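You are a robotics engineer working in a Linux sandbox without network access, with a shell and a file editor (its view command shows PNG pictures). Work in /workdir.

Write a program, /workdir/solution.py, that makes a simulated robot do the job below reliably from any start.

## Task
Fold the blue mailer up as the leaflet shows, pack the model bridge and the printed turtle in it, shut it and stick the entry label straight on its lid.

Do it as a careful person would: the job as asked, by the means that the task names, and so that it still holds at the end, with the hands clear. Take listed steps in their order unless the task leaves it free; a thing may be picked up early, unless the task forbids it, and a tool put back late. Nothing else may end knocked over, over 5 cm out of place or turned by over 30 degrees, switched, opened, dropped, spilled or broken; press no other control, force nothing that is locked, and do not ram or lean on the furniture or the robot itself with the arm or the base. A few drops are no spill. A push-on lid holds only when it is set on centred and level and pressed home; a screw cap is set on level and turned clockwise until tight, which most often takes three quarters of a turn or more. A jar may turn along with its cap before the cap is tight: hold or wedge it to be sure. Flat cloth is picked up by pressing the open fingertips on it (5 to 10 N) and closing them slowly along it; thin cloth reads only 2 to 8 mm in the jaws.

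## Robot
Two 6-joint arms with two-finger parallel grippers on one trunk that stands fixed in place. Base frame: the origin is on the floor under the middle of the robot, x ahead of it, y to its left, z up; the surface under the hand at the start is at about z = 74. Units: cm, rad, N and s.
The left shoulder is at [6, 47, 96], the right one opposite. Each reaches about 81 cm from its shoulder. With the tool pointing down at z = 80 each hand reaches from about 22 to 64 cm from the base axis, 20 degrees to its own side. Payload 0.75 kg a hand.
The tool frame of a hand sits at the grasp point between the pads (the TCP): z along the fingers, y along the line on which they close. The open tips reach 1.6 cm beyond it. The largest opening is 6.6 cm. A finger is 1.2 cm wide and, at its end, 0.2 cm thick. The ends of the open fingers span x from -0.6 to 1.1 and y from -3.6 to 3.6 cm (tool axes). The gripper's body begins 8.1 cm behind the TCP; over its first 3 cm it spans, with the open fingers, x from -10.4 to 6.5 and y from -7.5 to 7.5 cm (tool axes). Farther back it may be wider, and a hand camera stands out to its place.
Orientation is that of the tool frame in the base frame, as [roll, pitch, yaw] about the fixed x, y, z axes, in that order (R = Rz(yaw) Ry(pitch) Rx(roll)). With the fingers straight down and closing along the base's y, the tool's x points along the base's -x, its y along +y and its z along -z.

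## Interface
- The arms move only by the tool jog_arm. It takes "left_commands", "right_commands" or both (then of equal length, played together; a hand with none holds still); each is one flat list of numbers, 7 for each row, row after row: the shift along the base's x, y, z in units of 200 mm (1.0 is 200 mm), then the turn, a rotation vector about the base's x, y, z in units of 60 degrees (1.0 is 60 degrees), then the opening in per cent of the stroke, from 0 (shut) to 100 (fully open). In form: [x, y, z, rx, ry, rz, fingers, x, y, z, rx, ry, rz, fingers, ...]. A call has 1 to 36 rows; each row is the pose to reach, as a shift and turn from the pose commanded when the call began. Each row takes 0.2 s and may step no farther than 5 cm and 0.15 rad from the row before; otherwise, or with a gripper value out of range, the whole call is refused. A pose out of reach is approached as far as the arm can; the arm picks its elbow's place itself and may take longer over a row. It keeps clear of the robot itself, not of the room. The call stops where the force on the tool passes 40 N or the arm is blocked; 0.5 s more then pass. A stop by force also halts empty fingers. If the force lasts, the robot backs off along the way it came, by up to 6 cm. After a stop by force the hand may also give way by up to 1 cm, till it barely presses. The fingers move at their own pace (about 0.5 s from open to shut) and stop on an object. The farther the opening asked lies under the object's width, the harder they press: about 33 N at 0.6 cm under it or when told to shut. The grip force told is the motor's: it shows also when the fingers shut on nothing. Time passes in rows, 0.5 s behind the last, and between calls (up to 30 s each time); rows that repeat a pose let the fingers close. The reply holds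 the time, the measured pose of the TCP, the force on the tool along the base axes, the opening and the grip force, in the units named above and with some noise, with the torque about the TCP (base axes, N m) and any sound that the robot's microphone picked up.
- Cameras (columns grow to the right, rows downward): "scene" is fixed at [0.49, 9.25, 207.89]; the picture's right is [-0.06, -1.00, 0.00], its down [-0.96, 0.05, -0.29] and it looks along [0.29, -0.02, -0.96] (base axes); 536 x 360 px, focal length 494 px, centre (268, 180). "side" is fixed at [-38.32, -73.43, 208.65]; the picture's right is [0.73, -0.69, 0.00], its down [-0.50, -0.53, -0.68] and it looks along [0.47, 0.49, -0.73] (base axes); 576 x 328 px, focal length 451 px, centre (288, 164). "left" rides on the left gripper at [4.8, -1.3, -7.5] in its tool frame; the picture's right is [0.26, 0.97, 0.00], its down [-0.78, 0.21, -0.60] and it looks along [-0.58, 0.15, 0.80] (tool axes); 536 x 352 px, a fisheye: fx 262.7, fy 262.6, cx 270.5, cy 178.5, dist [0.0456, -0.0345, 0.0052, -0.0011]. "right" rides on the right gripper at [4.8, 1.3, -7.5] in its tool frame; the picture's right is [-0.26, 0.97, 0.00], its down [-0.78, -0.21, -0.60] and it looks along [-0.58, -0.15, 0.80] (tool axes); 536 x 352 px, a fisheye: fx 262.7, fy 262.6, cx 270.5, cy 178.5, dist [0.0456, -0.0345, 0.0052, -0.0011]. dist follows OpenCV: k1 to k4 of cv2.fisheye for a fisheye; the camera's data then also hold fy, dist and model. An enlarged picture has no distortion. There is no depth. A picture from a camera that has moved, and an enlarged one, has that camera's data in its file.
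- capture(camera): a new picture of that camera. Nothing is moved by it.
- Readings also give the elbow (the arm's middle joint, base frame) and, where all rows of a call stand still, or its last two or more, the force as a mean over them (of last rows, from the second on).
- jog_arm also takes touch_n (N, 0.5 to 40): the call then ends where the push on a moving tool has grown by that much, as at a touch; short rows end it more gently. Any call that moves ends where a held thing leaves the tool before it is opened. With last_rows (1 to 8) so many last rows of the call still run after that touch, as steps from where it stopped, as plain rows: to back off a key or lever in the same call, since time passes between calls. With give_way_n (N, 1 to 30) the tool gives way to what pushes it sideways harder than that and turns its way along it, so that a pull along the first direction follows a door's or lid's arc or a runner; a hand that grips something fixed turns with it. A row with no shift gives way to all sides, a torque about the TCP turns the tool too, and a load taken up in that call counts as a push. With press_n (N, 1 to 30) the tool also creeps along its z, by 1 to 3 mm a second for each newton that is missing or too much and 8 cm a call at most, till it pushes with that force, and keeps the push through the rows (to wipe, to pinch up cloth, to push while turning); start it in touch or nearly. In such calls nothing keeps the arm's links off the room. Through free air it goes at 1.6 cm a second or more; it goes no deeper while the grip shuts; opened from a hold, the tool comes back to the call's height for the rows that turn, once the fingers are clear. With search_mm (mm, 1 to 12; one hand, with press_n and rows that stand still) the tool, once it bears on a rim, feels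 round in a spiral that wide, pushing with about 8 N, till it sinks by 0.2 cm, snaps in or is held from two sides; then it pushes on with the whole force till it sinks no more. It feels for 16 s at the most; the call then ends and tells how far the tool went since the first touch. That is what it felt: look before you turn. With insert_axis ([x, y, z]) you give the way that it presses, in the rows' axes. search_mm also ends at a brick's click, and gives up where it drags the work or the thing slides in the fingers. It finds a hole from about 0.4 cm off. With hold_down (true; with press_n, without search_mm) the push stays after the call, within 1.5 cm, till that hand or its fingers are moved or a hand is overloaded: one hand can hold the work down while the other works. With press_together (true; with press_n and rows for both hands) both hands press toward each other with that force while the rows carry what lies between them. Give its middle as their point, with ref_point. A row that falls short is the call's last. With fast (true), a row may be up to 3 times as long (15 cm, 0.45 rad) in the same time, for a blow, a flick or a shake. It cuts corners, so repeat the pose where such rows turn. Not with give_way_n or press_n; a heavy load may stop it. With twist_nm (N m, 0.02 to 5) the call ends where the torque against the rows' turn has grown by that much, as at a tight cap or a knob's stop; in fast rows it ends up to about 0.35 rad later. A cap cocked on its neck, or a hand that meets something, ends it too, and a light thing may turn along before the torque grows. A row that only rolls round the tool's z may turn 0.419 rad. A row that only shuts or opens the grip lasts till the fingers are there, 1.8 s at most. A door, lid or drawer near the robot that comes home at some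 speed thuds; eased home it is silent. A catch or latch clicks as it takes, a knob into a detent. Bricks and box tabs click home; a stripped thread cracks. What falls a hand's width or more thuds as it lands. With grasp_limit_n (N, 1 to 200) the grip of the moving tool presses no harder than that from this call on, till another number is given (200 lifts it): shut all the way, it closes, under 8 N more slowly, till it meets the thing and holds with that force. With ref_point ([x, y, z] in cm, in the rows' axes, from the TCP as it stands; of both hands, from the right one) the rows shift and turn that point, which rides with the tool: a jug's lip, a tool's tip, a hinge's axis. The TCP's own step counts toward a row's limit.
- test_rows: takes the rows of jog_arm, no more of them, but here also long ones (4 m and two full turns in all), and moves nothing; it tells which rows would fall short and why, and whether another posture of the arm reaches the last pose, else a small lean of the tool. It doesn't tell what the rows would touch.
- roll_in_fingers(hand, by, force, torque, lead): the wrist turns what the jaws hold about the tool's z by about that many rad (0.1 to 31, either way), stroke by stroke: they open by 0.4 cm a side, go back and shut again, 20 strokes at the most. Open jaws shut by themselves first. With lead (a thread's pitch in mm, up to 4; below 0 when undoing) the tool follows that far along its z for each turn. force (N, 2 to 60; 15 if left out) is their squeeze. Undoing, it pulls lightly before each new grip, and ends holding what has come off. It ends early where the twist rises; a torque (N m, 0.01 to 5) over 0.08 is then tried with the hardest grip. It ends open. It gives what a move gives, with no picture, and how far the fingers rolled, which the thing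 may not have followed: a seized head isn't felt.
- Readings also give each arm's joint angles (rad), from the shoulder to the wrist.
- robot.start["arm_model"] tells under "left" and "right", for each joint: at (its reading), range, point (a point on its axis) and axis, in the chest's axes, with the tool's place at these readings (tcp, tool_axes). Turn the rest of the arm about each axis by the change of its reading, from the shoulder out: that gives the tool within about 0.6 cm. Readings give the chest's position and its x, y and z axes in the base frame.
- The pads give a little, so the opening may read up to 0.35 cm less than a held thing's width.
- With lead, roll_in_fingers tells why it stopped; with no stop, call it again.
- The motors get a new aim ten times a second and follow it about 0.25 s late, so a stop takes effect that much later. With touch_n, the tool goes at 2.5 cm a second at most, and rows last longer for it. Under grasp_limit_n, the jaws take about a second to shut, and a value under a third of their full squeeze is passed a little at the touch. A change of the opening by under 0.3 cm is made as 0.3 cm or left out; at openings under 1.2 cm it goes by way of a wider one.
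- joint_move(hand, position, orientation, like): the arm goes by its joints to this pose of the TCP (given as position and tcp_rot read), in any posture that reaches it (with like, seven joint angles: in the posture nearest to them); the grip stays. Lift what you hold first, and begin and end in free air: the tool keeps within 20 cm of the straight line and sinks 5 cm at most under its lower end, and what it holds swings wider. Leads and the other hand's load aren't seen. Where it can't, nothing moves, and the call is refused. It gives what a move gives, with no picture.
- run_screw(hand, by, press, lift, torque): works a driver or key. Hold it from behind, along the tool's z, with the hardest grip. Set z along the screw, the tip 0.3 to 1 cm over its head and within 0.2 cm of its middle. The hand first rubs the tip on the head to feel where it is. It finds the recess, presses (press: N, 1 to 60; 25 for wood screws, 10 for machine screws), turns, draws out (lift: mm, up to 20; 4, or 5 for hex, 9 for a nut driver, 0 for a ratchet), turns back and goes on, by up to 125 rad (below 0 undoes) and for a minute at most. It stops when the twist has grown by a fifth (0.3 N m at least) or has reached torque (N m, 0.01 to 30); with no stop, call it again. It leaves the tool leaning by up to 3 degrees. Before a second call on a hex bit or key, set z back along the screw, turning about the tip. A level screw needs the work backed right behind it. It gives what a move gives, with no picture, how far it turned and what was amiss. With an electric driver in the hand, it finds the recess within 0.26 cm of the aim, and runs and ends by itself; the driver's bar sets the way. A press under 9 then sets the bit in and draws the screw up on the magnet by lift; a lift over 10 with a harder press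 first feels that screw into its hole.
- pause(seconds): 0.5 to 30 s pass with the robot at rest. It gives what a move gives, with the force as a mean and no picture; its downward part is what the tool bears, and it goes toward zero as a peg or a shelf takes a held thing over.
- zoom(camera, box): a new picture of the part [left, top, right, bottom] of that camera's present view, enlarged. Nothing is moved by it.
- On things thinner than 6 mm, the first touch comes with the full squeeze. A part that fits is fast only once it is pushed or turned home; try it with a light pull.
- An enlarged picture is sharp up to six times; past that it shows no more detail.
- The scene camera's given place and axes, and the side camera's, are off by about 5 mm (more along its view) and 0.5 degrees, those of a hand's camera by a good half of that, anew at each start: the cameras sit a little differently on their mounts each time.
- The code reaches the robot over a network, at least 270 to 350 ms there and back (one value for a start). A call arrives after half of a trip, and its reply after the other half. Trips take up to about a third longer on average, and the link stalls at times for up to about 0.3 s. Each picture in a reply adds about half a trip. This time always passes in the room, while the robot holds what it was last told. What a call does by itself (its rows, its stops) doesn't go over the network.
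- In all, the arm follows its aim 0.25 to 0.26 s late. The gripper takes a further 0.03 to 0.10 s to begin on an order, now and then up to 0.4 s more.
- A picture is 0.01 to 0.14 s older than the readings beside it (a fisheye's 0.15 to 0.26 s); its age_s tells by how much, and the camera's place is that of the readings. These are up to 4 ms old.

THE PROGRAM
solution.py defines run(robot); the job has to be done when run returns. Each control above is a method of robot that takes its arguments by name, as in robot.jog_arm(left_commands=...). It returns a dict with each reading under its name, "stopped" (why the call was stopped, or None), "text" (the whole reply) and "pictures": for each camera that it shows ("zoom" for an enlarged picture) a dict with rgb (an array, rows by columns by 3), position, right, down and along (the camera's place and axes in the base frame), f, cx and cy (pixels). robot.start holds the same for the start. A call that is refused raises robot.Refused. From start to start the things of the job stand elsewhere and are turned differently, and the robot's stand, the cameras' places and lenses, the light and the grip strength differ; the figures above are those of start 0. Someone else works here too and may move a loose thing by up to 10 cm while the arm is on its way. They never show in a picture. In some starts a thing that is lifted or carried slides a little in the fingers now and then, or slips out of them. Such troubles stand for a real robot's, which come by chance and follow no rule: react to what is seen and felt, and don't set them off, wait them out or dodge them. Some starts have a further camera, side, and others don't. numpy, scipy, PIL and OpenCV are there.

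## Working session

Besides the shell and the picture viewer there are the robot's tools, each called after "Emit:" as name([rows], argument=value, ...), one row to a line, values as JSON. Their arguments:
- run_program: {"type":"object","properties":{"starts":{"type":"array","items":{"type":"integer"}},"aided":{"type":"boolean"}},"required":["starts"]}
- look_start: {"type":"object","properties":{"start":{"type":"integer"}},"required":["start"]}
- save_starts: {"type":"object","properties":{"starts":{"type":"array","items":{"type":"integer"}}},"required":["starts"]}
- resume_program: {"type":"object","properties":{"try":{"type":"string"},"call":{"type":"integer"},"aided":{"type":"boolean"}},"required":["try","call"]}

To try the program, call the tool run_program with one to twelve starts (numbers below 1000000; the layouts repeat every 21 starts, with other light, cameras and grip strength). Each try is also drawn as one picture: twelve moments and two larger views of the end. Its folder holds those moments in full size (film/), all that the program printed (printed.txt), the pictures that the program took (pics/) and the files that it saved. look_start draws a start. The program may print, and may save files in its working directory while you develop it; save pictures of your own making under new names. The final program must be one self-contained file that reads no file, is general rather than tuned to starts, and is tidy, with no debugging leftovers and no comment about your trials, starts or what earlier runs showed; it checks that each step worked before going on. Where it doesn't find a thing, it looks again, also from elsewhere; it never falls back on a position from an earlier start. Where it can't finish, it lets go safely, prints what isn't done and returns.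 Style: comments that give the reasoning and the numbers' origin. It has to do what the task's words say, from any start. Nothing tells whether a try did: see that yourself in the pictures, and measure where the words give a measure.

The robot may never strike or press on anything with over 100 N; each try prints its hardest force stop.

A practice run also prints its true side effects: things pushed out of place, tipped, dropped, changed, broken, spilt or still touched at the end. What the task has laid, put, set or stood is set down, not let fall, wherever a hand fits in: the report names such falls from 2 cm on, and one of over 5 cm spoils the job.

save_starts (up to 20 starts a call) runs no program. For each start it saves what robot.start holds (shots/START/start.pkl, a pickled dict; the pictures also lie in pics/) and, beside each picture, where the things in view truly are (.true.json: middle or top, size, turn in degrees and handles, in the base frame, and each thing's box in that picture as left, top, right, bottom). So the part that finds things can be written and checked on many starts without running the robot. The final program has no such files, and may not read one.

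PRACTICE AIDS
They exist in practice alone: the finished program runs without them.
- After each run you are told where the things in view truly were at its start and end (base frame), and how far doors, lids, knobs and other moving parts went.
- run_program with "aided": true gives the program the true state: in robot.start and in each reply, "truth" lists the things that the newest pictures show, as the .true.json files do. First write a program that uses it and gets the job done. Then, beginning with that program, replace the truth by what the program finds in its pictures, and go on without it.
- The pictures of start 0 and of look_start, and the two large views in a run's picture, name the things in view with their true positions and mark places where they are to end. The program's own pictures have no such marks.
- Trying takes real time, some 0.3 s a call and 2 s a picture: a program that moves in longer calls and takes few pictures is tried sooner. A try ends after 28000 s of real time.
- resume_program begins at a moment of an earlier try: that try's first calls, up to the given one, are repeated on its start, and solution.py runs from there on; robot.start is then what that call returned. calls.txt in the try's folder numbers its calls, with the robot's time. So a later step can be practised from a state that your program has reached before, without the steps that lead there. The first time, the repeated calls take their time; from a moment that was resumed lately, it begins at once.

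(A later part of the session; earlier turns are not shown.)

```bash
cd /workdir; cat src/00_head.py src/10_motion.py src/20_mailer.py
```

```text
import collections
import copy
import functools
import itertools
import re

import cv2
import numpy as np
from scipy import ndimage
from scipy.optimize import approx_fprime, least_squares
from scipy.spatial import ConvexHull
from scipy.spatial.transform import Rotation

HANDS = ("left", "right")
SIDE = {"left": -1, "right": 1}          # which end of the mailer a hand works at
OTHER = {"left": "right", "right": "left"}
TABLE_Z = 74.0
U, V, UP = np.eye(3)


class Trouble(Exception):
    """A step cannot be done, or did not work."""


class OutOfReach(Trouble):
    """An arm cannot take a pose."""


# ---------------------------------------------------------------- geometry

def unit(v):
    v = np.asarray(v, float)
    return v / np.linalg.norm(v, axis=-1, keepdims=True)


def sind(a):
    return np.sin(np.radians(a))


def cosd(a):
    return np.cos(np.radians(a))


def wrap(a, period=360.0):
    return (a + period / 2) % period - period / 2


def rx(a):
    c, s = cosd(a), sind(a)
    return np.array([[1, 0, 0], [0, c, -s], [0, s, c]])


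def ry(a):
    c, s = cosd(a), sind(a)
    return np.array([[c, 0, s], [0, 1, 0], [-s, 0, c]])


def rz(a):
    c, s = cosd(a), sind(a)
    return np.array([[c, -s, 0], [s, c, 0], [0, 0, 1]])


def from_rotvec(v):
    return cv2.Rodrigues(np.asarray(v, float))[0]


def to_rotvec(R):
    return Rotation.from_matrix(R).as_rotvec()


class Frame:
    """A rigid placement: local points -> outer points."""

    def __init__(self, p=(0, 0, 0), R=None):
        self.p = np.array(p, float)
        self.R = np.eye(3) if R is None else R

    def __call__(self, points):
        return np.asarray(points, float) @ self.R.T + self.p

    def __matmul__(self, other):
        return Frame(self(other.p), self.R @ other.R)

    def inv(self):
        return Frame(-self.R.T @ self.p, self.R.T)

    @property
    def yaw(self):
        return np.degrees(np.arctan2(self.R[1, 0], self.R[0, 0]))


def stacked(frames):
    return Frame([frame.p for frame in frames], np.array([frame.R for frame in frames]))


def blend(a, b, share):
    return Frame(a.p + share * (b.p - a.p), from_rotvec(share * to_rotvec(b.R @ a.R.T)) @ a.R)


def apart(a, b, size=10):
    """How far two frames put a thing of this size from itself."""
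    return np.linalg.norm(a.p - b.p) + size * np.linalg.norm(to_rotvec(b.R @ a.R.T))

# ---------------------------------------------------------------- the arms

OPEN = 6.6
TIP = np.array([0.25, 0.0, 1.6])          # middle of the fingers' ends, tool frame
POINT_DOWN = np.diag([-1.0, 1.0, -1.0])


def axes(camera, tilt=0.0, bank=0.0):
    """Tool axes for fingers that point down, with the hand camera toward azimuth `camera`.

    `tilt` leans the hand toward its camera, `bank` across that, toward azimuth `camera` - 90.
    """
    return rz(camera) @ rx(bank) @ ry(tilt) @ rz(180) @ POINT_DOWN


def camera_frame(picture):
    right, down, along = (picture[axis] for axis in ("right", "down", "along"))
    return Frame(picture["position"], Rotation.from_matrix(np.column_stack([right, down, along])).as_matrix())


class Pose:
    """Where a hand is to be: the middle of its fingertips, its axes and its opening.

    With `finger`, `point` is the end of the finger that lies toward that direction.
    `force` is what the fingertips are to exert there.
    """

    def __init__(self, point, R, gap=0.0, finger=(0, 0, 0), force=(0, 0, 0)):
        self.p = np.asarray(point, float) - np.sign(R[:, 1] @ finger) * gap / 2 * R[:, 1]
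        self.R = R
        self.gap = gap
        self.force = np.asarray(force, float)

    def mirrored(self):
        flip = np.array([-1, 1, 1])
        return Pose(self.p * flip, flip[:, None] * self.R * [1, -1, 1], self.gap, force=self.force * flip)

    def of(self, hand):
        """Poses are written for the right hand."""
        return self if hand == "right" else self.mirrored()

    def placed(self, frame):
        return Pose(frame(self.p), frame.R @ self.R, self.gap, force=frame.R @ self.force)

    def pushing(self, force):
        return Pose(self.p, self.R, self.gap, force=force)

    def shifted(self, by):
        return Pose(self.p + by, self.R, self.gap)

    def raised(self, by):
        return self.shifted(by * UP)

    def backed(self, by):
        return self.shifted(-by * self.R[:, 2])

    def opened(self, gap):
        return Pose(self.p, self.R, gap)

    @property
    def tool(self):
        return Frame(self.p - self.R @ TIP, self.R)


class Arm:
    """Kinematics of one arm, with what makes it differ from its readings and commands."""

    JOINTS = [0, 1, 3, 4, 5, 6]                       # the third of the seven readings is a dummy
    TOOL = np.array([[0, 0, 1.0], [0, 1, 0], [-1, 0, 0]])   # tool axes in the last link's

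    def __init__(self, hand, start):
        model = start["arm_model"][hand]
        points = np.array(model["point"]) + start["chest position"]
        self.hand = hand
        self.shoulder = points[1]
        self.upper = np.linalg.norm(points[3] - points[1])
        self.fore = np.linalg.norm(points[5] - points[3])
        self.reach = np.linalg.norm(np.array(model["tcp"]) + start["chest position"] - points[5])
        self.crook = np.arccos((points[3] - points[1])[2] / self.upper) - model["at"][1]
        turn = np.sign(model["axis"][0][2])           # the left arm's three rolls count the other way
        self.sense = np.array([turn, 1, 1, turn, 1, turn])
        self.range = np.array(model["range"])[self.JOINTS]
        self.offsets = np.zeros(6)                    # true minus read joint angles
        self.mount = np.zeros(6)                      # the hand camera's shift (cm) and turn (rad)
        self.read(start)
        self.camera = self.tool_read.inv() @ camera_frame(start["pictures"][hand])
        self.gap = self.read_gap
        self.laden = False
        self.goal = self.q.copy()                     # read angles that the last move aimed at
        self.push = np.zeros(3)                       # and the force that it was to exert
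        self.drag = np.zeros(6)                       # side of the friction band of each joint
        # The hands start pointing straight down and hang below their command.
        self.command = Frame([*self.tool_read.p[:2], self.tool_read.p[2] + 0.65], POINT_DOWN)

    def read(self, reply):
        self.tool_read = Frame(reply[self.hand + "_position"],
                               Rotation.from_euler("xyz", reply[self.hand + "_tcp_rot"]).as_matrix())
        self.q = np.array(reply[self.hand + "_joint angles"])[self.JOINTS]
        self.read_gap = reply[self.hand + "_finger_gap"]
        self.force = np.array(reply[self.hand + "_wrist_force"])

    def links(self, q):
        """Elbow, wrist and tool axes at the joint angles q."""
        a = np.degrees(q * self.sense)
        waist = rz(a[0])
        elbow = self.shoulder + waist @ ry(a[1] + np.degrees(self.crook)) @ (self.upper * UP)
        fore = waist @ ry(a[1] + a[2] - 90)
        return elbow, elbow + self.fore * fore[:, 0], fore @ rx(a[3]) @ ry(a[4]) @ rx(a[5]) @ self.TOOL

    def forward(self, q):
        _, wrist, R = self.links(q)
        return Frame(wrist + self.reach * R[:, 2], R)

    def inverse(self, tool):
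        """Joint angles for one tool frame or a stack of them, with the elbow up and the wrist bent down.

        Also gives how much of its length the arm has to spare.
        """
        d = tool.p - self.reach * tool.R[..., 2] - self.shoulder
        far = np.linalg.norm(d, axis=-1)
        lift = np.arccos(np.clip((self.upper ** 2 + far ** 2 - self.fore ** 2) / (2 * self.upper * far), -1, 1))
        bend = np.arccos(np.clip((far ** 2 - self.upper ** 2 - self.fore ** 2) / (2 * self.upper * self.fore), -1, 1))
        waist, lean = np.arctan2(d[..., 1], d[..., 0]), np.arccos(d[..., 2] / far) - lift
        fore = Rotation.from_euler("ZY", np.stack([waist, lean + bend - np.pi / 2], -1))
        W = fore.inv().as_matrix() @ tool.R @ self.TOOL.T
        q = [waist, lean - self.crook, bend + self.crook, np.arctan2(W[..., 1, 0], -W[..., 2, 0]),
             np.arccos(np.clip(W[..., 0, 0], -1, 1)), np.arctan2(W[..., 0, 1], W[..., 0, 2])]
        return np.stack(q, -1) * self.sense, self.upper + self.fore - far

    def ease(self, tool):
        """Read joint angles for true tool frames, and their margin from the arm's limits (cm, or tenths of a rad)."""
        q, spare = self.inverse(tool)
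        q = q - self.offsets
        stops = np.minimum(q - self.range[:, 0], self.range[:, 1] - q).min(-1)
        # A straight wrist is singular: its two rolls would spin.
        return q, np.min([spare - 0.7, 10 * (stops - 0.06), 10 * (q[..., 4] - 0.1)], axis=0)

    def angles_for(self, pose):
        q, margin = self.ease(pose.tool)
        if margin < -0.4:                             # the margins are for planning; a move may use some up
            raise OutOfReach(f"the {self.hand} arm cannot take its hand to {np.round(pose.p)}")
        return q

    def pose_at(self, q, gap):
        tool = self.forward(q + self.offsets)
        return Pose(tool(TIP), tool.R, gap)

    @property
    def pose(self):
        """Where the hand truly is."""
        return self.pose_at(self.q, self.read_gap)

    @property
    def target(self):
        """Where the hand was last sent."""
        return self.pose_at(self.goal, self.gap)

    def load(self, q):
        """Gravity's moments (N m) on the joints, from rough link masses (kg)."""
        elbow, wrist, R = self.links(q)
        out = rz(np.degrees(q[0] * self.sense[0]))[:, 0]
        e, w, t = (elbow - self.shoulder) @ out, (wrist - elbow) @ out, R[:, 2] @ out
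        at_elbow = 0.0981 * (1.64 * w + 10.0 * t)
        return np.array([0, at_elbow + 0.0981 * 2.79 * e, at_elbow, 0, 0, 0])

    def sag(self, q):
        """How far the joints rest beyond their command (fitted: rad per N m)."""
        return self.load(q) * [0, 0.002, 0.0011, 0, 0, 0]

    def band(self, q):
        """How far friction makes each joint trail its command (fitted; it grows with load)."""
        return ([2, 2.5, 4, 3.4, 3.8, 3] + np.abs(self.load(q)) * [0, 1.2, 0.8, 0, 0, 0]) / 1000

    def give(self, q, force):
        """How far each joint's command has to lead for the fingertips to exert a force.

        The waist is by far the softest joint, so a plain push beyond a surface would
        come out askew. Measured: 3 mm/N across the arm, 0.5 along it and 0.85 downward.
        """
        if not force.any():
            return np.zeros(6)
        here = self.forward(q)(TIP)
        levers = np.array([self.forward(q + d)(TIP) - here for d in 1e-4 * np.eye(6)]) / 1e-2
        return levers @ force * [0.0125, 0.0029, 0.0033, 0.016, 0.003, 0]

    def between(self, q0, pose, step, swing, least=1):
        """Joint angles, one set a row, that take the fingertips straight to a pose.

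        With `swing` the wrist joints go evenly to their new angles, which keeps a large
        turn off the straight wrist and the roll's end stops; else the tool turns evenly.
        """
        first = self.pose_at(q0, pose.gap)
        q1 = self.angles_for(pose)
        turn = to_rotvec(pose.R @ first.R.T)
        spin = np.abs(q1 - q0).max() / 0.12 if swing else np.abs(q1 - q0).max() / 0.3
        count = int(np.ceil(max(1, least, np.linalg.norm(pose.p - first.p) / step, np.linalg.norm(turn) / 0.09, spin)))
        path = []
        for t in np.arange(1, count + 1) / count:
            point = first.p + t * (pose.p - first.p)
            if swing:
                q = q0 + t * (q1 - q0)
                q[:3] = least_squares(lambda a: self.pose_at(np.r_[a, q[3:]], 0).p - point, q[:3], method="lm").x
            else:
                q = self.angles_for(Pose(point, from_rotvec(t * turn) @ first.R))
            if np.abs(q - (path[-1] if path else q0)).max() > 0.8:
                raise OutOfReach(f"the {self.hand} wrist would flip on the way to {np.round(pose.p)}")
            path.append(q)
        return path

    def plan(self, poses, step, swing):
        """Commands, one a row, that make up for sag and friction on the way through poses."""
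        rows = []
        q0, drag, last, before, gap = self.goal, self.drag, self.command, self.push, self.gap
        for pose in poses:
            ramp = int(np.ceil(np.linalg.norm(pose.force - before) / 5))
            if pose.force.any():
                path = self.between(q0, pose, step, swing, ramp)
                ramp = len(path)
            else:                                     # stop pushing before leaving, or the work is dragged
                path = [q0] * ramp + self.between(q0, pose, step, swing)
            for i, q in enumerate(path, 1):
                push = pose.force if i >= ramp else before + (pose.force - before) * i / ramp
                # A joint that moves by 2 mrad has to be pulled from the far edge of its band.
                drag = np.clip(drag + (q - q0) / 0.001, -1, 1)
                command = self.forward(q - self.sag(q) + drag * self.band(q) + self.give(q, push))
                turn = to_rotvec(command.R @ last.R.T)
                parts = int(max(np.linalg.norm(turn) / 0.145, np.linalg.norm(command.p - last.p) / 4.8)) + 1
                for t in np.arange(1, parts + 1) / parts:
                    rows.append((blend(last, command, t), gap + (pose.gap - gap) * i / len(path), q, drag, push))
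                q0, last = q, command
            before, gap = pose.force, pose.gap
        return rows


class Rig:
    """The robot, moved by true poses of its fingertips."""

    def __init__(self, robot):
        self.robot = robot
        self.arms = {hand: Arm(hand, robot.start) for hand in HANDS}
        self.scene_mount = np.zeros(6)                # the scene camera's shift (cm) and turn (rad)
        self.clicks = 0

    def __getitem__(self, hand):
        return self.arms[hand]

    def take(self, reply):
        for arm in self.arms.values():
            arm.read(reply)
        self.clicks += sum("heard" in line and "click" in line for line in reply["text"].split("\n"))

    def move(self, paths, step=1.0, swing=False, rest=0, free=False, **options):
        """Take each named hand through its poses; `step` is cm a row.

        `free` says that the hands end in free air, where any miss is an error in the
        command that we keep track of, and is learnt from. Returns whether the move ran through.
        """
        plans = {hand: self[hand].plan([poses] if isinstance(poses, Pose) else poses, step, swing)
                 for hand, poses in paths.items()}
        count = max(map(len, plans.values())) + rest
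        holding = {hand: arm.target.pushing(0.9 * arm.push) for hand, arm in self.arms.items()
                   if hand not in plans and arm.push.any()}
        if not self.play({hand: rows + rows[-1:] * (count - len(rows)) for hand, rows in plans.items()}, options):
            if holding:                               # a stop also ends the other hand's push
                self.move(holding)
            return False
        if free:
            for hand in plans:
                arm = self[hand]
                arm.command.p += 0.5 * np.clip(arm.pose.p - arm.target.p, -1.5, 1.5)
        return True

    def play(self, plans, options):
        """Send rows to the robot, 36 at a time."""
        while any(plans.values()):
            orders = {}
            for hand, rows in plans.items():
                start = self[hand].command
                orders[hand + "_commands"] = [float(n) for command, gap, *_ in rows[:36] for n in (
                    *(command.p - start.p) / 20, *to_rotvec(command.R @ start.R.T) / np.radians(60),
                    np.clip(100 * gap / OPEN, 0, 100))]
            reply = self.robot.jog_arm(**orders, **options)
            for hand, rows in plans.items():
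                arm = self[hand]
                arm.command, arm.gap, arm.goal, arm.drag, arm.push = rows[:36][-1]
            self.take(reply)
            if not reply["stopped"] and "out of reach" not in reply["text"]:
                plans = {hand: rows[36:] for hand, rows in plans.items()}
                continue
            for hand in HANDS if reply["stopped"] else plans:     # a stop resets both commands
                arm = self[hand]
                arm.command, arm.goal, arm.push = arm.forward(arm.q - arm.sag(arm.q)), arm.q.copy(), np.zeros(3)
            # Card that slides from between the jaws is taken for a lost load; then the fold goes on.
            row = re.search(r"stopped in row (\d+).*left the tool", reply["text"])
            if not row or any(arm.laden for arm in self.arms.values()):
                return False
            for hand, rows in plans.items():
                command, *rest = rows[min(int(row[1]), len(rows)) - 1]
                plans[hand] = [(blend(self[hand].command, command, t), *rest) for t in (0.35, 0.7, 1)] + rows[int(row[1]):]
        return True

# ---------------------------------------------------------------- the mailer
# Mailer frame: u to the right, v toward the lid, z up, origin under the middle of the
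# floor. All sizes were measured on enlarged pictures of the flat blank.

CARD = 0.28                               # thickness; the creases lie at half of it
HALF_U, HALF_V, WALL = 8.83, 4.65, 5.7    # floor's half sizes, height of the walls
EAR_U, EAR_END = 8.49, 12.7
TOP_U, INNER_U, INNER_END = 14.53, 15.2, 20.7
LID_V, TUCK_V, TUCK_END = 10.35, 19.3, 24.45
WING_U, WING_END = 7.73, 12.5
FLOOR = block((-HALF_U, HALF_U), (-HALF_V, HALF_V), [0])


def both_halves(half):
    return half + [(-u, v) for u, v in half[::-1]]


def list_panels():
    """Name: parent, direction from the crease to the free end, crease's place, outline."""
    panels = {
        "floor": (None, 0, 0, both_halves([(HALF_U, -HALF_V), (HALF_U, HALF_V)])),
        "front wall": ("floor", -90, HALF_V, both_halves([(EAR_U, -LID_V), (EAR_U, -HALF_V)])),
        "back wall": ("floor", 90, HALF_V, both_halves([(EAR_U, HALF_V), (EAR_U, LID_V)])),
        "lid": ("back wall", 90, LID_V, both_halves([(WING_U, LID_V), (WING_U, TUCK_V)])),
        "tuck flap": ("lid", 90, TUCK_V, both_halves([(7.25, TUCK_V), (7.25, 22.45), (6.98, 23.45),
                                                     (6.25, 24.18), (5.25, TUCK_END)]))}
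    ear = [(EAR_U, 5.0), (EAR_END, 5.0), (EAR_END, 8.55), (10.3, 10.05), (EAR_U, 10.1)]
    for hand, s in SIDE.items():
        for name, parent, crease, outline in (
                ("front ear", "front wall", EAR_U, [(u, -v) for u, v in ear[::-1]]),
                ("back ear", "back wall", EAR_U, ear),
                ("outer wall", "floor", HALF_U, [(HALF_U, -4.75), (TOP_U, -4.75), (TOP_U, 4.75), (HALF_U, 4.75)]),
                ("wall top", hand + " outer wall", TOP_U,
                 [(TOP_U, -4.35), (INNER_U, -4.35), (INNER_U, 4.35), (TOP_U, 4.35)]),
                ("inner wall", hand + " wall top", INNER_U,
                 [(INNER_U, -4.33), (INNER_END, -4.05), (INNER_END, 4.05), (INNER_U, 4.33)]),
                ("lid wing", "lid", WING_U, [(WING_U, 10.6), (8.6, 10.8), (10, 11.6), (11.4, 12.9),
                                             (WING_END, 14.4), (WING_END, 17.0), (WING_U, 18.65)])):
            panels[f"{hand} {name}"] = (parent, 90 - 90 * s, crease, [(s * u, v) for u, v in outline[::s]])
    return panels


def cut_faces(name):
    """Those narrow faces of a panel that are no creases, as rows of indices into its corners."""
    outline = np.array(PANELS[name][3])
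    count = len(outline)
    creases = [np.isclose(outline @ (cosd(direction), sind(direction)), crease)
               for other, (parent, direction, crease, _) in PANELS.items() if parent and name in (other, parent)]
    return np.array([(i, j, j + count, i + count) for i, j in zip(range(count), np.roll(range(count), -1))
                     if not any(on[i] and on[j] for on in creases)], int).reshape(-1, 4)


PANELS = list_panels()
CUT_FACES = {name: cut_faces(name) for name in PANELS}


class Mailer:
    """Where the mailer lies and how far each crease is folded (degrees)."""

    def __init__(self, frame, folds=None):
        self.frame = frame
        self.folds = {**dict.fromkeys(PANELS, 0.0), **(folds or {})}

    def folded(self, folds):
        return Mailer(self.frame, {**self.folds, **folds})

    def panel(self, name):
        """Takes points of the flat blank to where this panel has them, in the mailer frame."""
        parent, direction, crease, _ = PANELS[name]
        if parent is None:
            return Frame()
        R = rz(direction) @ ry(-self.folds[name]) @ rz(-direction)
        pivot = rz(direction) @ (crease, 0, CARD / 2)
        return self.panel(parent) @ Frame(pivot - R @ pivot, R)

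    def corners(self, name, z=CARD / 2):
        """A panel's outline in the base frame."""
        return (self.frame @ self.panel(name))([(u, v, z) for u, v in PANELS[name][3]])

    def slabs(self):
        """Each panel's corners in the base frame: those of its outer face, then those of its inner face."""
        return {name: (self.frame @ self.panel(name))([(u, v, z) for z in (0, CARD) for u, v in PANELS[name][3]])
                for name in PANELS}

    @property
    def showing(self):
        """The panels that are not shut in."""
        return [name for name in PANELS
                if not ("ear" in name and self.folds[name.split()[0] + " wall top"] > 80)
                and not (PANELS[name][0] == "lid" and self.folds["lid"] > 80 and self.folds[name] > 80)]

    def shape(self):
        return Shape(list(self.slabs.values()))
```

```bash
cd /workdir; cat src/40_fold.py
```

```text
# ---------------------------------------------------------------- folding
# A fold is a list of moves in the mailer frame for a working and a holding hand. All
# poses are written for the right hand at the right end, and mirrored for the left hand.
# A crease keeps 0.57 of its fold beyond the first 10 degrees, and 0.65 if it is held
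# there for a while. So what has to stand by itself is folded to about 150 degrees.

DWELL = 45                                # rows (9 s) in which a crease takes all the set it will


class Move:
    """Poses for the working hand, the holding hand or both, with options for Rig.move."""

    def __init__(self, work=(), hold=(), **options):
        self.work, self.hold = ([p] if isinstance(p, Pose) else list(p) for p in (work, hold))
        self.options = options

    def within(self, frame):
        """The same move of the right hand and its helper, made in a frame that the mailer's places."""
        return Move([pose.placed(frame) for pose in self.work],
                    [pose.mirrored().placed(frame).mirrored() for pose in self.hold], **self.options)

    def paths(self, worker):
        return {hand: [pose.of(hand) for pose in poses]
                for hand, poses in ((worker, self.work), (OTHER[worker], self.hold)) if poses}


def outside(folds, panel, u, v):
    """A point of a panel's outer face and the face's normal, with the creases at `folds`."""
    place = Mailer(Frame(), folds).panel(panel)
    return place((u, v, 0)), -place.R[:, 2]


def against(point, normal, R, depth, force):
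    """Shut fingers that bear on a face with their flank, `depth` behind their ends."""
    half_sizes = np.array([0.6 + 0.4 * depth, 0.2 + 0.44 * depth])
    middle = point + normal * (half_sizes @ np.abs(normal @ R[:, :2]))
    return Pose(middle + depth * R[:, 2], R, force=-force * normal)


def lift_edge(crease, end, v, hold):
    """Crease a flap that lies flat, so that its edge stays about 2 cm off the table.

    No finger gets under the card. So one pushes the edge toward the crease, three times
    as hard as the crease resists, and takes it up by friction. A fresh crease resists
    most at 13 degrees, and a third less once it has given.
    """
    def edge(angle, out=0.0, push=0.0):
        turn, moment = ry(-angle), np.interp(angle, [0, 16, 26], [0, 22, 12]) * bool(push)
        return Pose(turn @ U * (end - crease + out) + (crease, v, 0.1), axes(-90, 5, -9), 3.5, U,
                    turn @ (-push, 0, moment / (end - crease)))

    return [Move(edge(0, 0.9).raised(2.2)),
            Move([edge(0, 0.9), edge(0).pushing((-2, 0, -3))], step=0.5),
            Move([edge(0).pushing((-10, 0, -4))] + [edge(a, 0, min(10 + a / 2, 18)) for a in range(4, 43, 4)],
                 hold.pushing(hold.force - 10 * U), step=0.55, rest=DWELL // 3),
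            Move([edge(30, -0.2, 8), edge(22), edge(20, 2.3)], hold),
            Move(edge(20, 2.3).shifted((4, 0.5, 0)), step=2)]      # from here its camera sees the flap's slope


def lift_wing():
    hold = Pose((4, 15.7, 0.6), axes(0, 30), 2, force=-25 * UP)
    first, *rest = lift_edge(WING_U, WING_END, 15.7, hold)
    return [Move(first.work, hold.raised(2)), Move(hold=[hold.raised(0), hold], step=0.5), *rest,
            Move(hold=hold.raised(2))]


def raise_back_wall(start=20):
    """Grip the lid by its wing and swing the back wall over, with the lid leaning back.

    The lid has to be bent back to pass the holding hand, and that also keeps it out of the
    way later. First the whole blank is tipped up about the front wall, which creases that.
    `start` is how far the wing stands off the table.
    """
    def grip(back=0, lid=0, tip=0, wing=None, u=8.9, gap=0.0, push=0.0):
        wing = np.interp(tip + back + lid, [0, 40, 90], [45, 30, 5]) if wing is None else wing
        place = (Frame((0, -HALF_V, 0), rx(tip)) @ Frame((0, HALF_V, 0))
                 @ Mailer(Frame(), {"back wall": back, "lid": lid, "right lid wing": wing}).panel("right lid wing"))
        return Pose(place((u, 15.2 + 0.21 * (u - 8.9), CARD / 2)), place.R @ axes(-90, -12, -90), gap,
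                    force=rx(back) @ (0, -3 * bool(push), push))

    def under(wing, u):
        return Pose(grip(wing=wing, u=u).p - 0.15 * UP, grip(wing=48).R, 3.0, U)

    front = Pose((0, -6.4, 0.5), axes(70, 6), 3)
    floor = Pose((0, -2.6, 0.5), axes(0, 0, 12))
    low = max(start - 22, 4)
    tipping = [Move(under(low, 14.2).raised(2.5), front.raised(2)),
               Move([under(low, 14.2), under(low + 2, 11.0), under(max(low, 28), 10.6), under(46, 10.6), under(46, 8.9)],
                    [front, front.pushing(-25 * UP)], step=0.7),
               Move(grip(), step=0.4, rest=3, grasp_limit_n=200),
               Move([grip(tip=a) for a in range(5, 51, 5)], front.pushing(-32 * UP), step=1.5),
               Move([grip(tip=a) for a in range(45, 19, -5)], step=2)]
    swinging = [Move([grip(20, tip=10), grip(25)], [front.shifted((0, -1.5, 4)), floor.raised(4)], swing=True),
                Move(hold=[floor, floor.pushing(-28 * UP)], step=0.7),
                Move([grip(a, push=3) for a in range(40, 81, 10)] + [grip(80, -a, push=12) for a in range(15, 91, 15)]),
                Move([grip(a, lid, push=f) for a, lid, f in ((85, -70, 9), (95, -55, 9), (110, -55, 9), (125, -65, 10),
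                                                             (140, -80, 14), (152, -92, 22), (165, -102, 24))], rest=DWELL),
                Move([grip(140, -80), grip(120, -68), grip(106, -60), grip(106, -60, wing=20)]),
                Move(grip(106, -60, wing=20, gap=6)),
                Move(grip(106, -60, wing=20, u=15, gap=6)),
                Move(hold=floor.raised(3))]
    # With its lid lifted the blank needs less room behind, and is drawn away from the robot's platform.
    return tipping + [move.within(Frame(1.5 * V)) for move in swinging]


def raise_front_wall():
    """Get a finger under the creased front wall and push it over as far as its ears let it.

    Both hands work at the holder's end, since it finds no room between the two walls.
    """
    def push(angle, force=0.0, reach=4.5):
        point, normal = outside({"front wall": angle}, "front wall", -6.7, -HALF_V - reach)
        R = axes(0, np.interp(angle, [20, 90], [25, 36]), np.interp(angle, [40, 90], [22, 14]))
        return Pose(point, R, 2.6, -V, -force * normal)

    hold = Pose((10, 2.2, 0.5), ry(36) @ axes(-50))
    return [Move(push(3, reach=6.5).raised(4), hold.raised(3)),
            Move(push(3, reach=6.5), [hold, hold.pushing(-28 * UP)], step=0.8),
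            Move([push(8, reach=4.7)] + [push(a, min(a / 4, 4 + a / 20)) for a in range(20, 141, 10)], step=0.8, rest=DWELL),
            Move([push(a) for a in range(125, 70, -15)] + [push(70).raised(4)]),
            Move(hold=hold.backed(4), step=2)]


FRONT_GRIP = Pose((2.5, -HALF_V, 3.4), axes(0, 42), force=-22 * UP)


def grip_front_wall():
    """The best hold on the box: it also keeps the front wall upright."""
    above = FRONT_GRIP.opened(4).shifted(-0.5 * V)
    return [Move(hold=above.raised(5)),
            Move(hold=[above, FRONT_GRIP.opened(0)], rest=3, grasp_limit_n=200),
            Move(hold=FRONT_GRIP)]


def release_front_wall():
    return [Move(hold=[FRONT_GRIP.opened(4), FRONT_GRIP.opened(4).raised(5)], step=1.5)]


def pinch_over(crease, inward, reach, last, rest):
    """Push a flap round an upright crease until it nearly lies on its panel.

    From 40 degrees on, the other finger stays behind that panel and backs it.
    """
    def push(angle, force=0.0):
        along, normal = cosd(angle) * U + sind(angle) * inward, sind(angle) * U - cosd(angle) * inward
        R = axes(0, np.interp(angle, [0, 120], [34, 28]))
        point = reach * along + CARD / 2 * normal + U * np.clip(2 * sind(angle), 0, 1) + R[:, 2]
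        point -= 0.65 * np.clip(3 * cosd(angle), 0, 1) * inward
        return Pose(crease + point, R, (0.65 + point @ inward) * (angle > 40), inward,
                    -force * normal * [1, angle < 90, 1])

    start = push(-20).shifted(0.6 * U)
    return [Move(start.shifted(3.5 * U)),
            Move([start] + [push(a, 4) for a in (*range(0, 121, 20), 135, 148, last)], step=0.8, rest=rest),
            Move([push(a) for a in (140, 115, 90, 70)] + [push(70).shifted((2, 0, 6))], step=1.5)]


def fold_front_ear():
    return pinch_over((EAR_U, -HALF_V, 3.1), V, 3.1, 160, DWELL // 5)


def fold_back_ear():
    """Push the back ear round, low down, so that its soft wall leans little.

    The wall's fold has bent this ear back by 40 degrees, under the lid's wing.
    """
    def push(angle, force=0.0):
        point, normal = outside({"back wall": 90, "right back ear": angle}, "right back ear", EAR_U + 3.1, 6.2)
        R = rx(np.interp(angle, [0, 145], [0, 28])) @ ry(np.interp(angle, [0, 120], [44, 5])) @ axes(-90)
        return against(point, normal, R, 0.4, force)

    behind = Pose((10.6, 10, 1.5), push(0).R)
    return [Move(behind.shifted(4.5 * U)),
            Move([behind] + [push(a, 4) for a in (*range(0, 121, 20), 135, 155)], step=0.8, rest=DWELL // 2),
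            Move([push(a) for a in (140, 115, 90, 70)] + [push(70).shifted((4, 1, 3))], step=1.5)]


def lift_side():
    return lift_edge(TOP_U, INNER_END, -2.6, FRONT_GRIP)


def side_point(outer, roll, u):
    """On the inner wall; its own crease gives way first, the wall top's only round the ears."""
    top = np.interp(roll, [0, 110, 180], [0, 15, 90])
    folds = {"right outer wall": outer, "right wall top": top, "right inner wall": roll - top}
    return outside(folds, "right inner wall", u, np.interp(roll, [40, 120], [0, 1.7]))


def raise_side():
    """Get a finger under the creased side flap and stand the outer wall up."""
    def push(outer, roll, force=0.0, u=19.4):
        point, normal = side_point(outer, roll, u)
        return Pose(point, axes(-90, 5, -np.interp(outer + roll, [60, 130], [26, 15])), 3.5, U, -force * normal)

    return [Move(push(0, 4, u=22.5).raised(3)),
            Move([push(0, 4, u=22.5), push(0, 6, u=19.8), push(0, 30, 3)] + [push(a, 38, 3) for a in range(10, 91, 10)]),
            Move([push(a, 30) for a in (75, 60, 45, 35)] + [push(35, 30).raised(6)], step=1.5)]


SIDE_GRIP = Pose((8.5, 1.7, 3.0), axes(-90, -3))


def roll_side():
    """Roll the inner wall over the ears with one finger, while the other backs the outer wall."""
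    def push(outer, roll, force=0.0):
        point, normal = side_point(outer, roll, 18.8)
        back = np.interp(roll, [30, 60, 90, 150], [12, 10.5, 9.6, 9.0]) if outer == 90 else point[0] + 5
        R = axes(-90, np.interp(roll, [120, 180], [5, -2]), -np.interp(outer + roll, [90, 150, 230, 265], [25, 12, 10, 0]))
        return Pose(point + normal * np.interp(outer + roll, [90, 140], [0.4, 0.1]), R, back - point[0], -U,
                    -force * normal * [roll < 90, 0, 1])

    return [Move(push(30, 25).raised(7)),
            Move([push(30, 25)] + [push(a, 30, 3) for a in (45, 60, 75, 90)]),
            Move([push(90, a, 5) for a in range(45, 181, 15)], step=0.5),
            Move(SIDE_GRIP, rest=4, grasp_limit_n=8)]


def lock_side():
    """Press the ridge of the rolled wall, which the other hand holds lightly, until its tab clicks.

    That takes some 25 N, with which a fingertip would pierce the ridge; so the fingers' flank does it.
    """
    ridge = Pose((-10.1, -1.9, 6.0), rz(-45) @ ry(58) @ axes(90))
    away = ridge.shifted((8, -3, 4))
    return [Move(hold=[away, ridge.raised(1.2)], swing=True, step=2, rest=2, free=True),
            Move(hold=[ridge.raised(0.4), ridge.pushing(-16 * UP), ridge.pushing(-34 * UP)], rest=4),
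            Move(hold=[ridge.raised(1.2), away], step=2),
            Move([SIDE_GRIP.opened(4), SIDE_GRIP.opened(4).shifted((0, -2, 6))], grasp_limit_n=200)]


def fold_wing(lid):
    """Push a wing round from the side, while the lid still leans back and is clear of the holding hand.

    The lid gives by some 20 degrees until the crease yields, and then comes to bear on the other finger.
    """
    crease = Frame((WING_U, HALF_V, WALL + CARD / 2), rx(lid))

    def push(angle, force=0.0):
        turn = rz(-angle)
        point = turn @ (3.7, CARD / 2, 4.2)
        return Pose(point, axes(0, 70), (0.65 - point[1]) * (angle > 50), -V,
                    turn @ V * -force * [1, angle < 90, 1]).placed(crease)

    return [Move(push(-24).shifted(3.5 * U)),
            Move([push(-24)] + [push(a, 4) for a in (*range(0, 121, 20), 135, 148, 156)], step=0.8, rest=DWELL),
            Move([push(a) for a in (140, 115, 90, 70)] + [push(70).shifted(3 * U)], step=1.5)]


def crease_tuck(lid):
    """Turn the tuck flap over in the grip; pushed, its fresh crease would hold and the lid give way."""
    def grip(tuck, gap=0.0, u=3.5):
        place = Mailer(Frame(), {"back wall": 90, "lid": lid, "tuck flap": tuck}).panel("tuck flap")
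        return Pose(place((u, 20.4, CARD / 2)), place.R @ rx(-90) @ axes(180, -68), gap)

    return [Move(grip(0, 5, 9.5)),
            Move([grip(0, 5), grip(0, 1.5), grip(0)], rest=3, grasp_limit_n=200),
            Move([grip(a) for a in range(15, 121, 15)]),
            Move([grip(90), grip(60), grip(55, 3), grip(55, 3).backed(7)])]


RIM_PRESS = Pose((8.35, 0, 6.3), ry(70) @ axes(-90), force=-19 * UP)


def hold_rim():
    """Press the middle of a side wall, just outside the wing's way; held at a corner, the box would turn."""
    return [Move(hold=RIM_PRESS.raised(1.2)), Move(hold=[RIM_PRESS.raised(0.3), RIM_PRESS], step=0.6)]


def shut_lid(start, u=-0.5, tilt=20):
    """Pinch the tuck flap under the lid, one finger on each, and lead it in behind the front wall.

    The flap only folds under the fingertip while the lid is being pushed shut and resists.
    It passes the wall at 106 degrees or more, but must not be folded much further,
    for its spring is what keeps the lid shut.
    """
    def fetch(lid):
        ridge = outside({"back wall": 90, "lid": lid}, "lid", u, TUCK_V)[0]
        R = rx(np.interp(lid, [-10, 25], [0, -22])) @ axes(0, tilt)
        return Pose(ridge - rx(max(lid, 0)) @ UP * np.interp(lid, [-50, 10], [2.2, 1.4]), R, OPEN, V, -3 * V)

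    def pinch(lid, tuck, lean, slack=0.0):
        folds = {"back wall": 90, "lid": lid, "tuck flap": tuck}
        on_flap = outside(folds, "tuck flap", u, TUCK_V + 4.2)[0]
        on_lid, normal = outside(folds, "lid", u, TUCK_V)
        gap = (on_lid - on_flap) @ normal / (rx(lean) @ V @ normal)
        return Pose(on_flap, rx(lean) @ axes(0, tilt), min(gap + slack, OPEN), -V, (0, np.interp(tuck, [60, 98, 120], [0, 4, 2]), -3))

    def press(v, z, lean, gap, force):
        return Pose((u, v, z), rx(lean) @ axes(0, tilt), gap, V, -force * UP)

    return [Move(fetch(start).shifted((8, 2, 5.5))),
            Move([fetch(start).shifted((0, 2, z)) for z in (5.5, 0)] + [fetch(a) for a in np.linspace(start, 30, 9)]),
            Move([pinch(30, 50, -22), pinch(37, 66, -15, 0.7), pinch(43, 82, -5, 0.7), pinch(47, 98, 5, 0.3)], step=0.5),
            Move([pinch(48, 120, 18)], step=0.4),
            Move([pinch(56, 120, 25), pinch(64, 118, 30)], step=0.5),
            Move([press(0.4, 7.9, 19, 4.9, 5), press(0.2, 7.5, 3, 5.7, 5), press(-1.5, 6.3, 0, 4.2, 8)], step=0.4),
            Move([press(-1.5, 7.6, 0, 4.2, 0), press(-3.3, 7.6, 0, 0, 0), press(-3.3, 6.1, 0, 0, 10)], rest=DWELL // 3),
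            Move(hold=[RIM_PRESS.raised(0.3), RIM_PRESS.raised(1).backed(3)]),
            Move(press(-3.3, 11, 0, 0, 0))]
```

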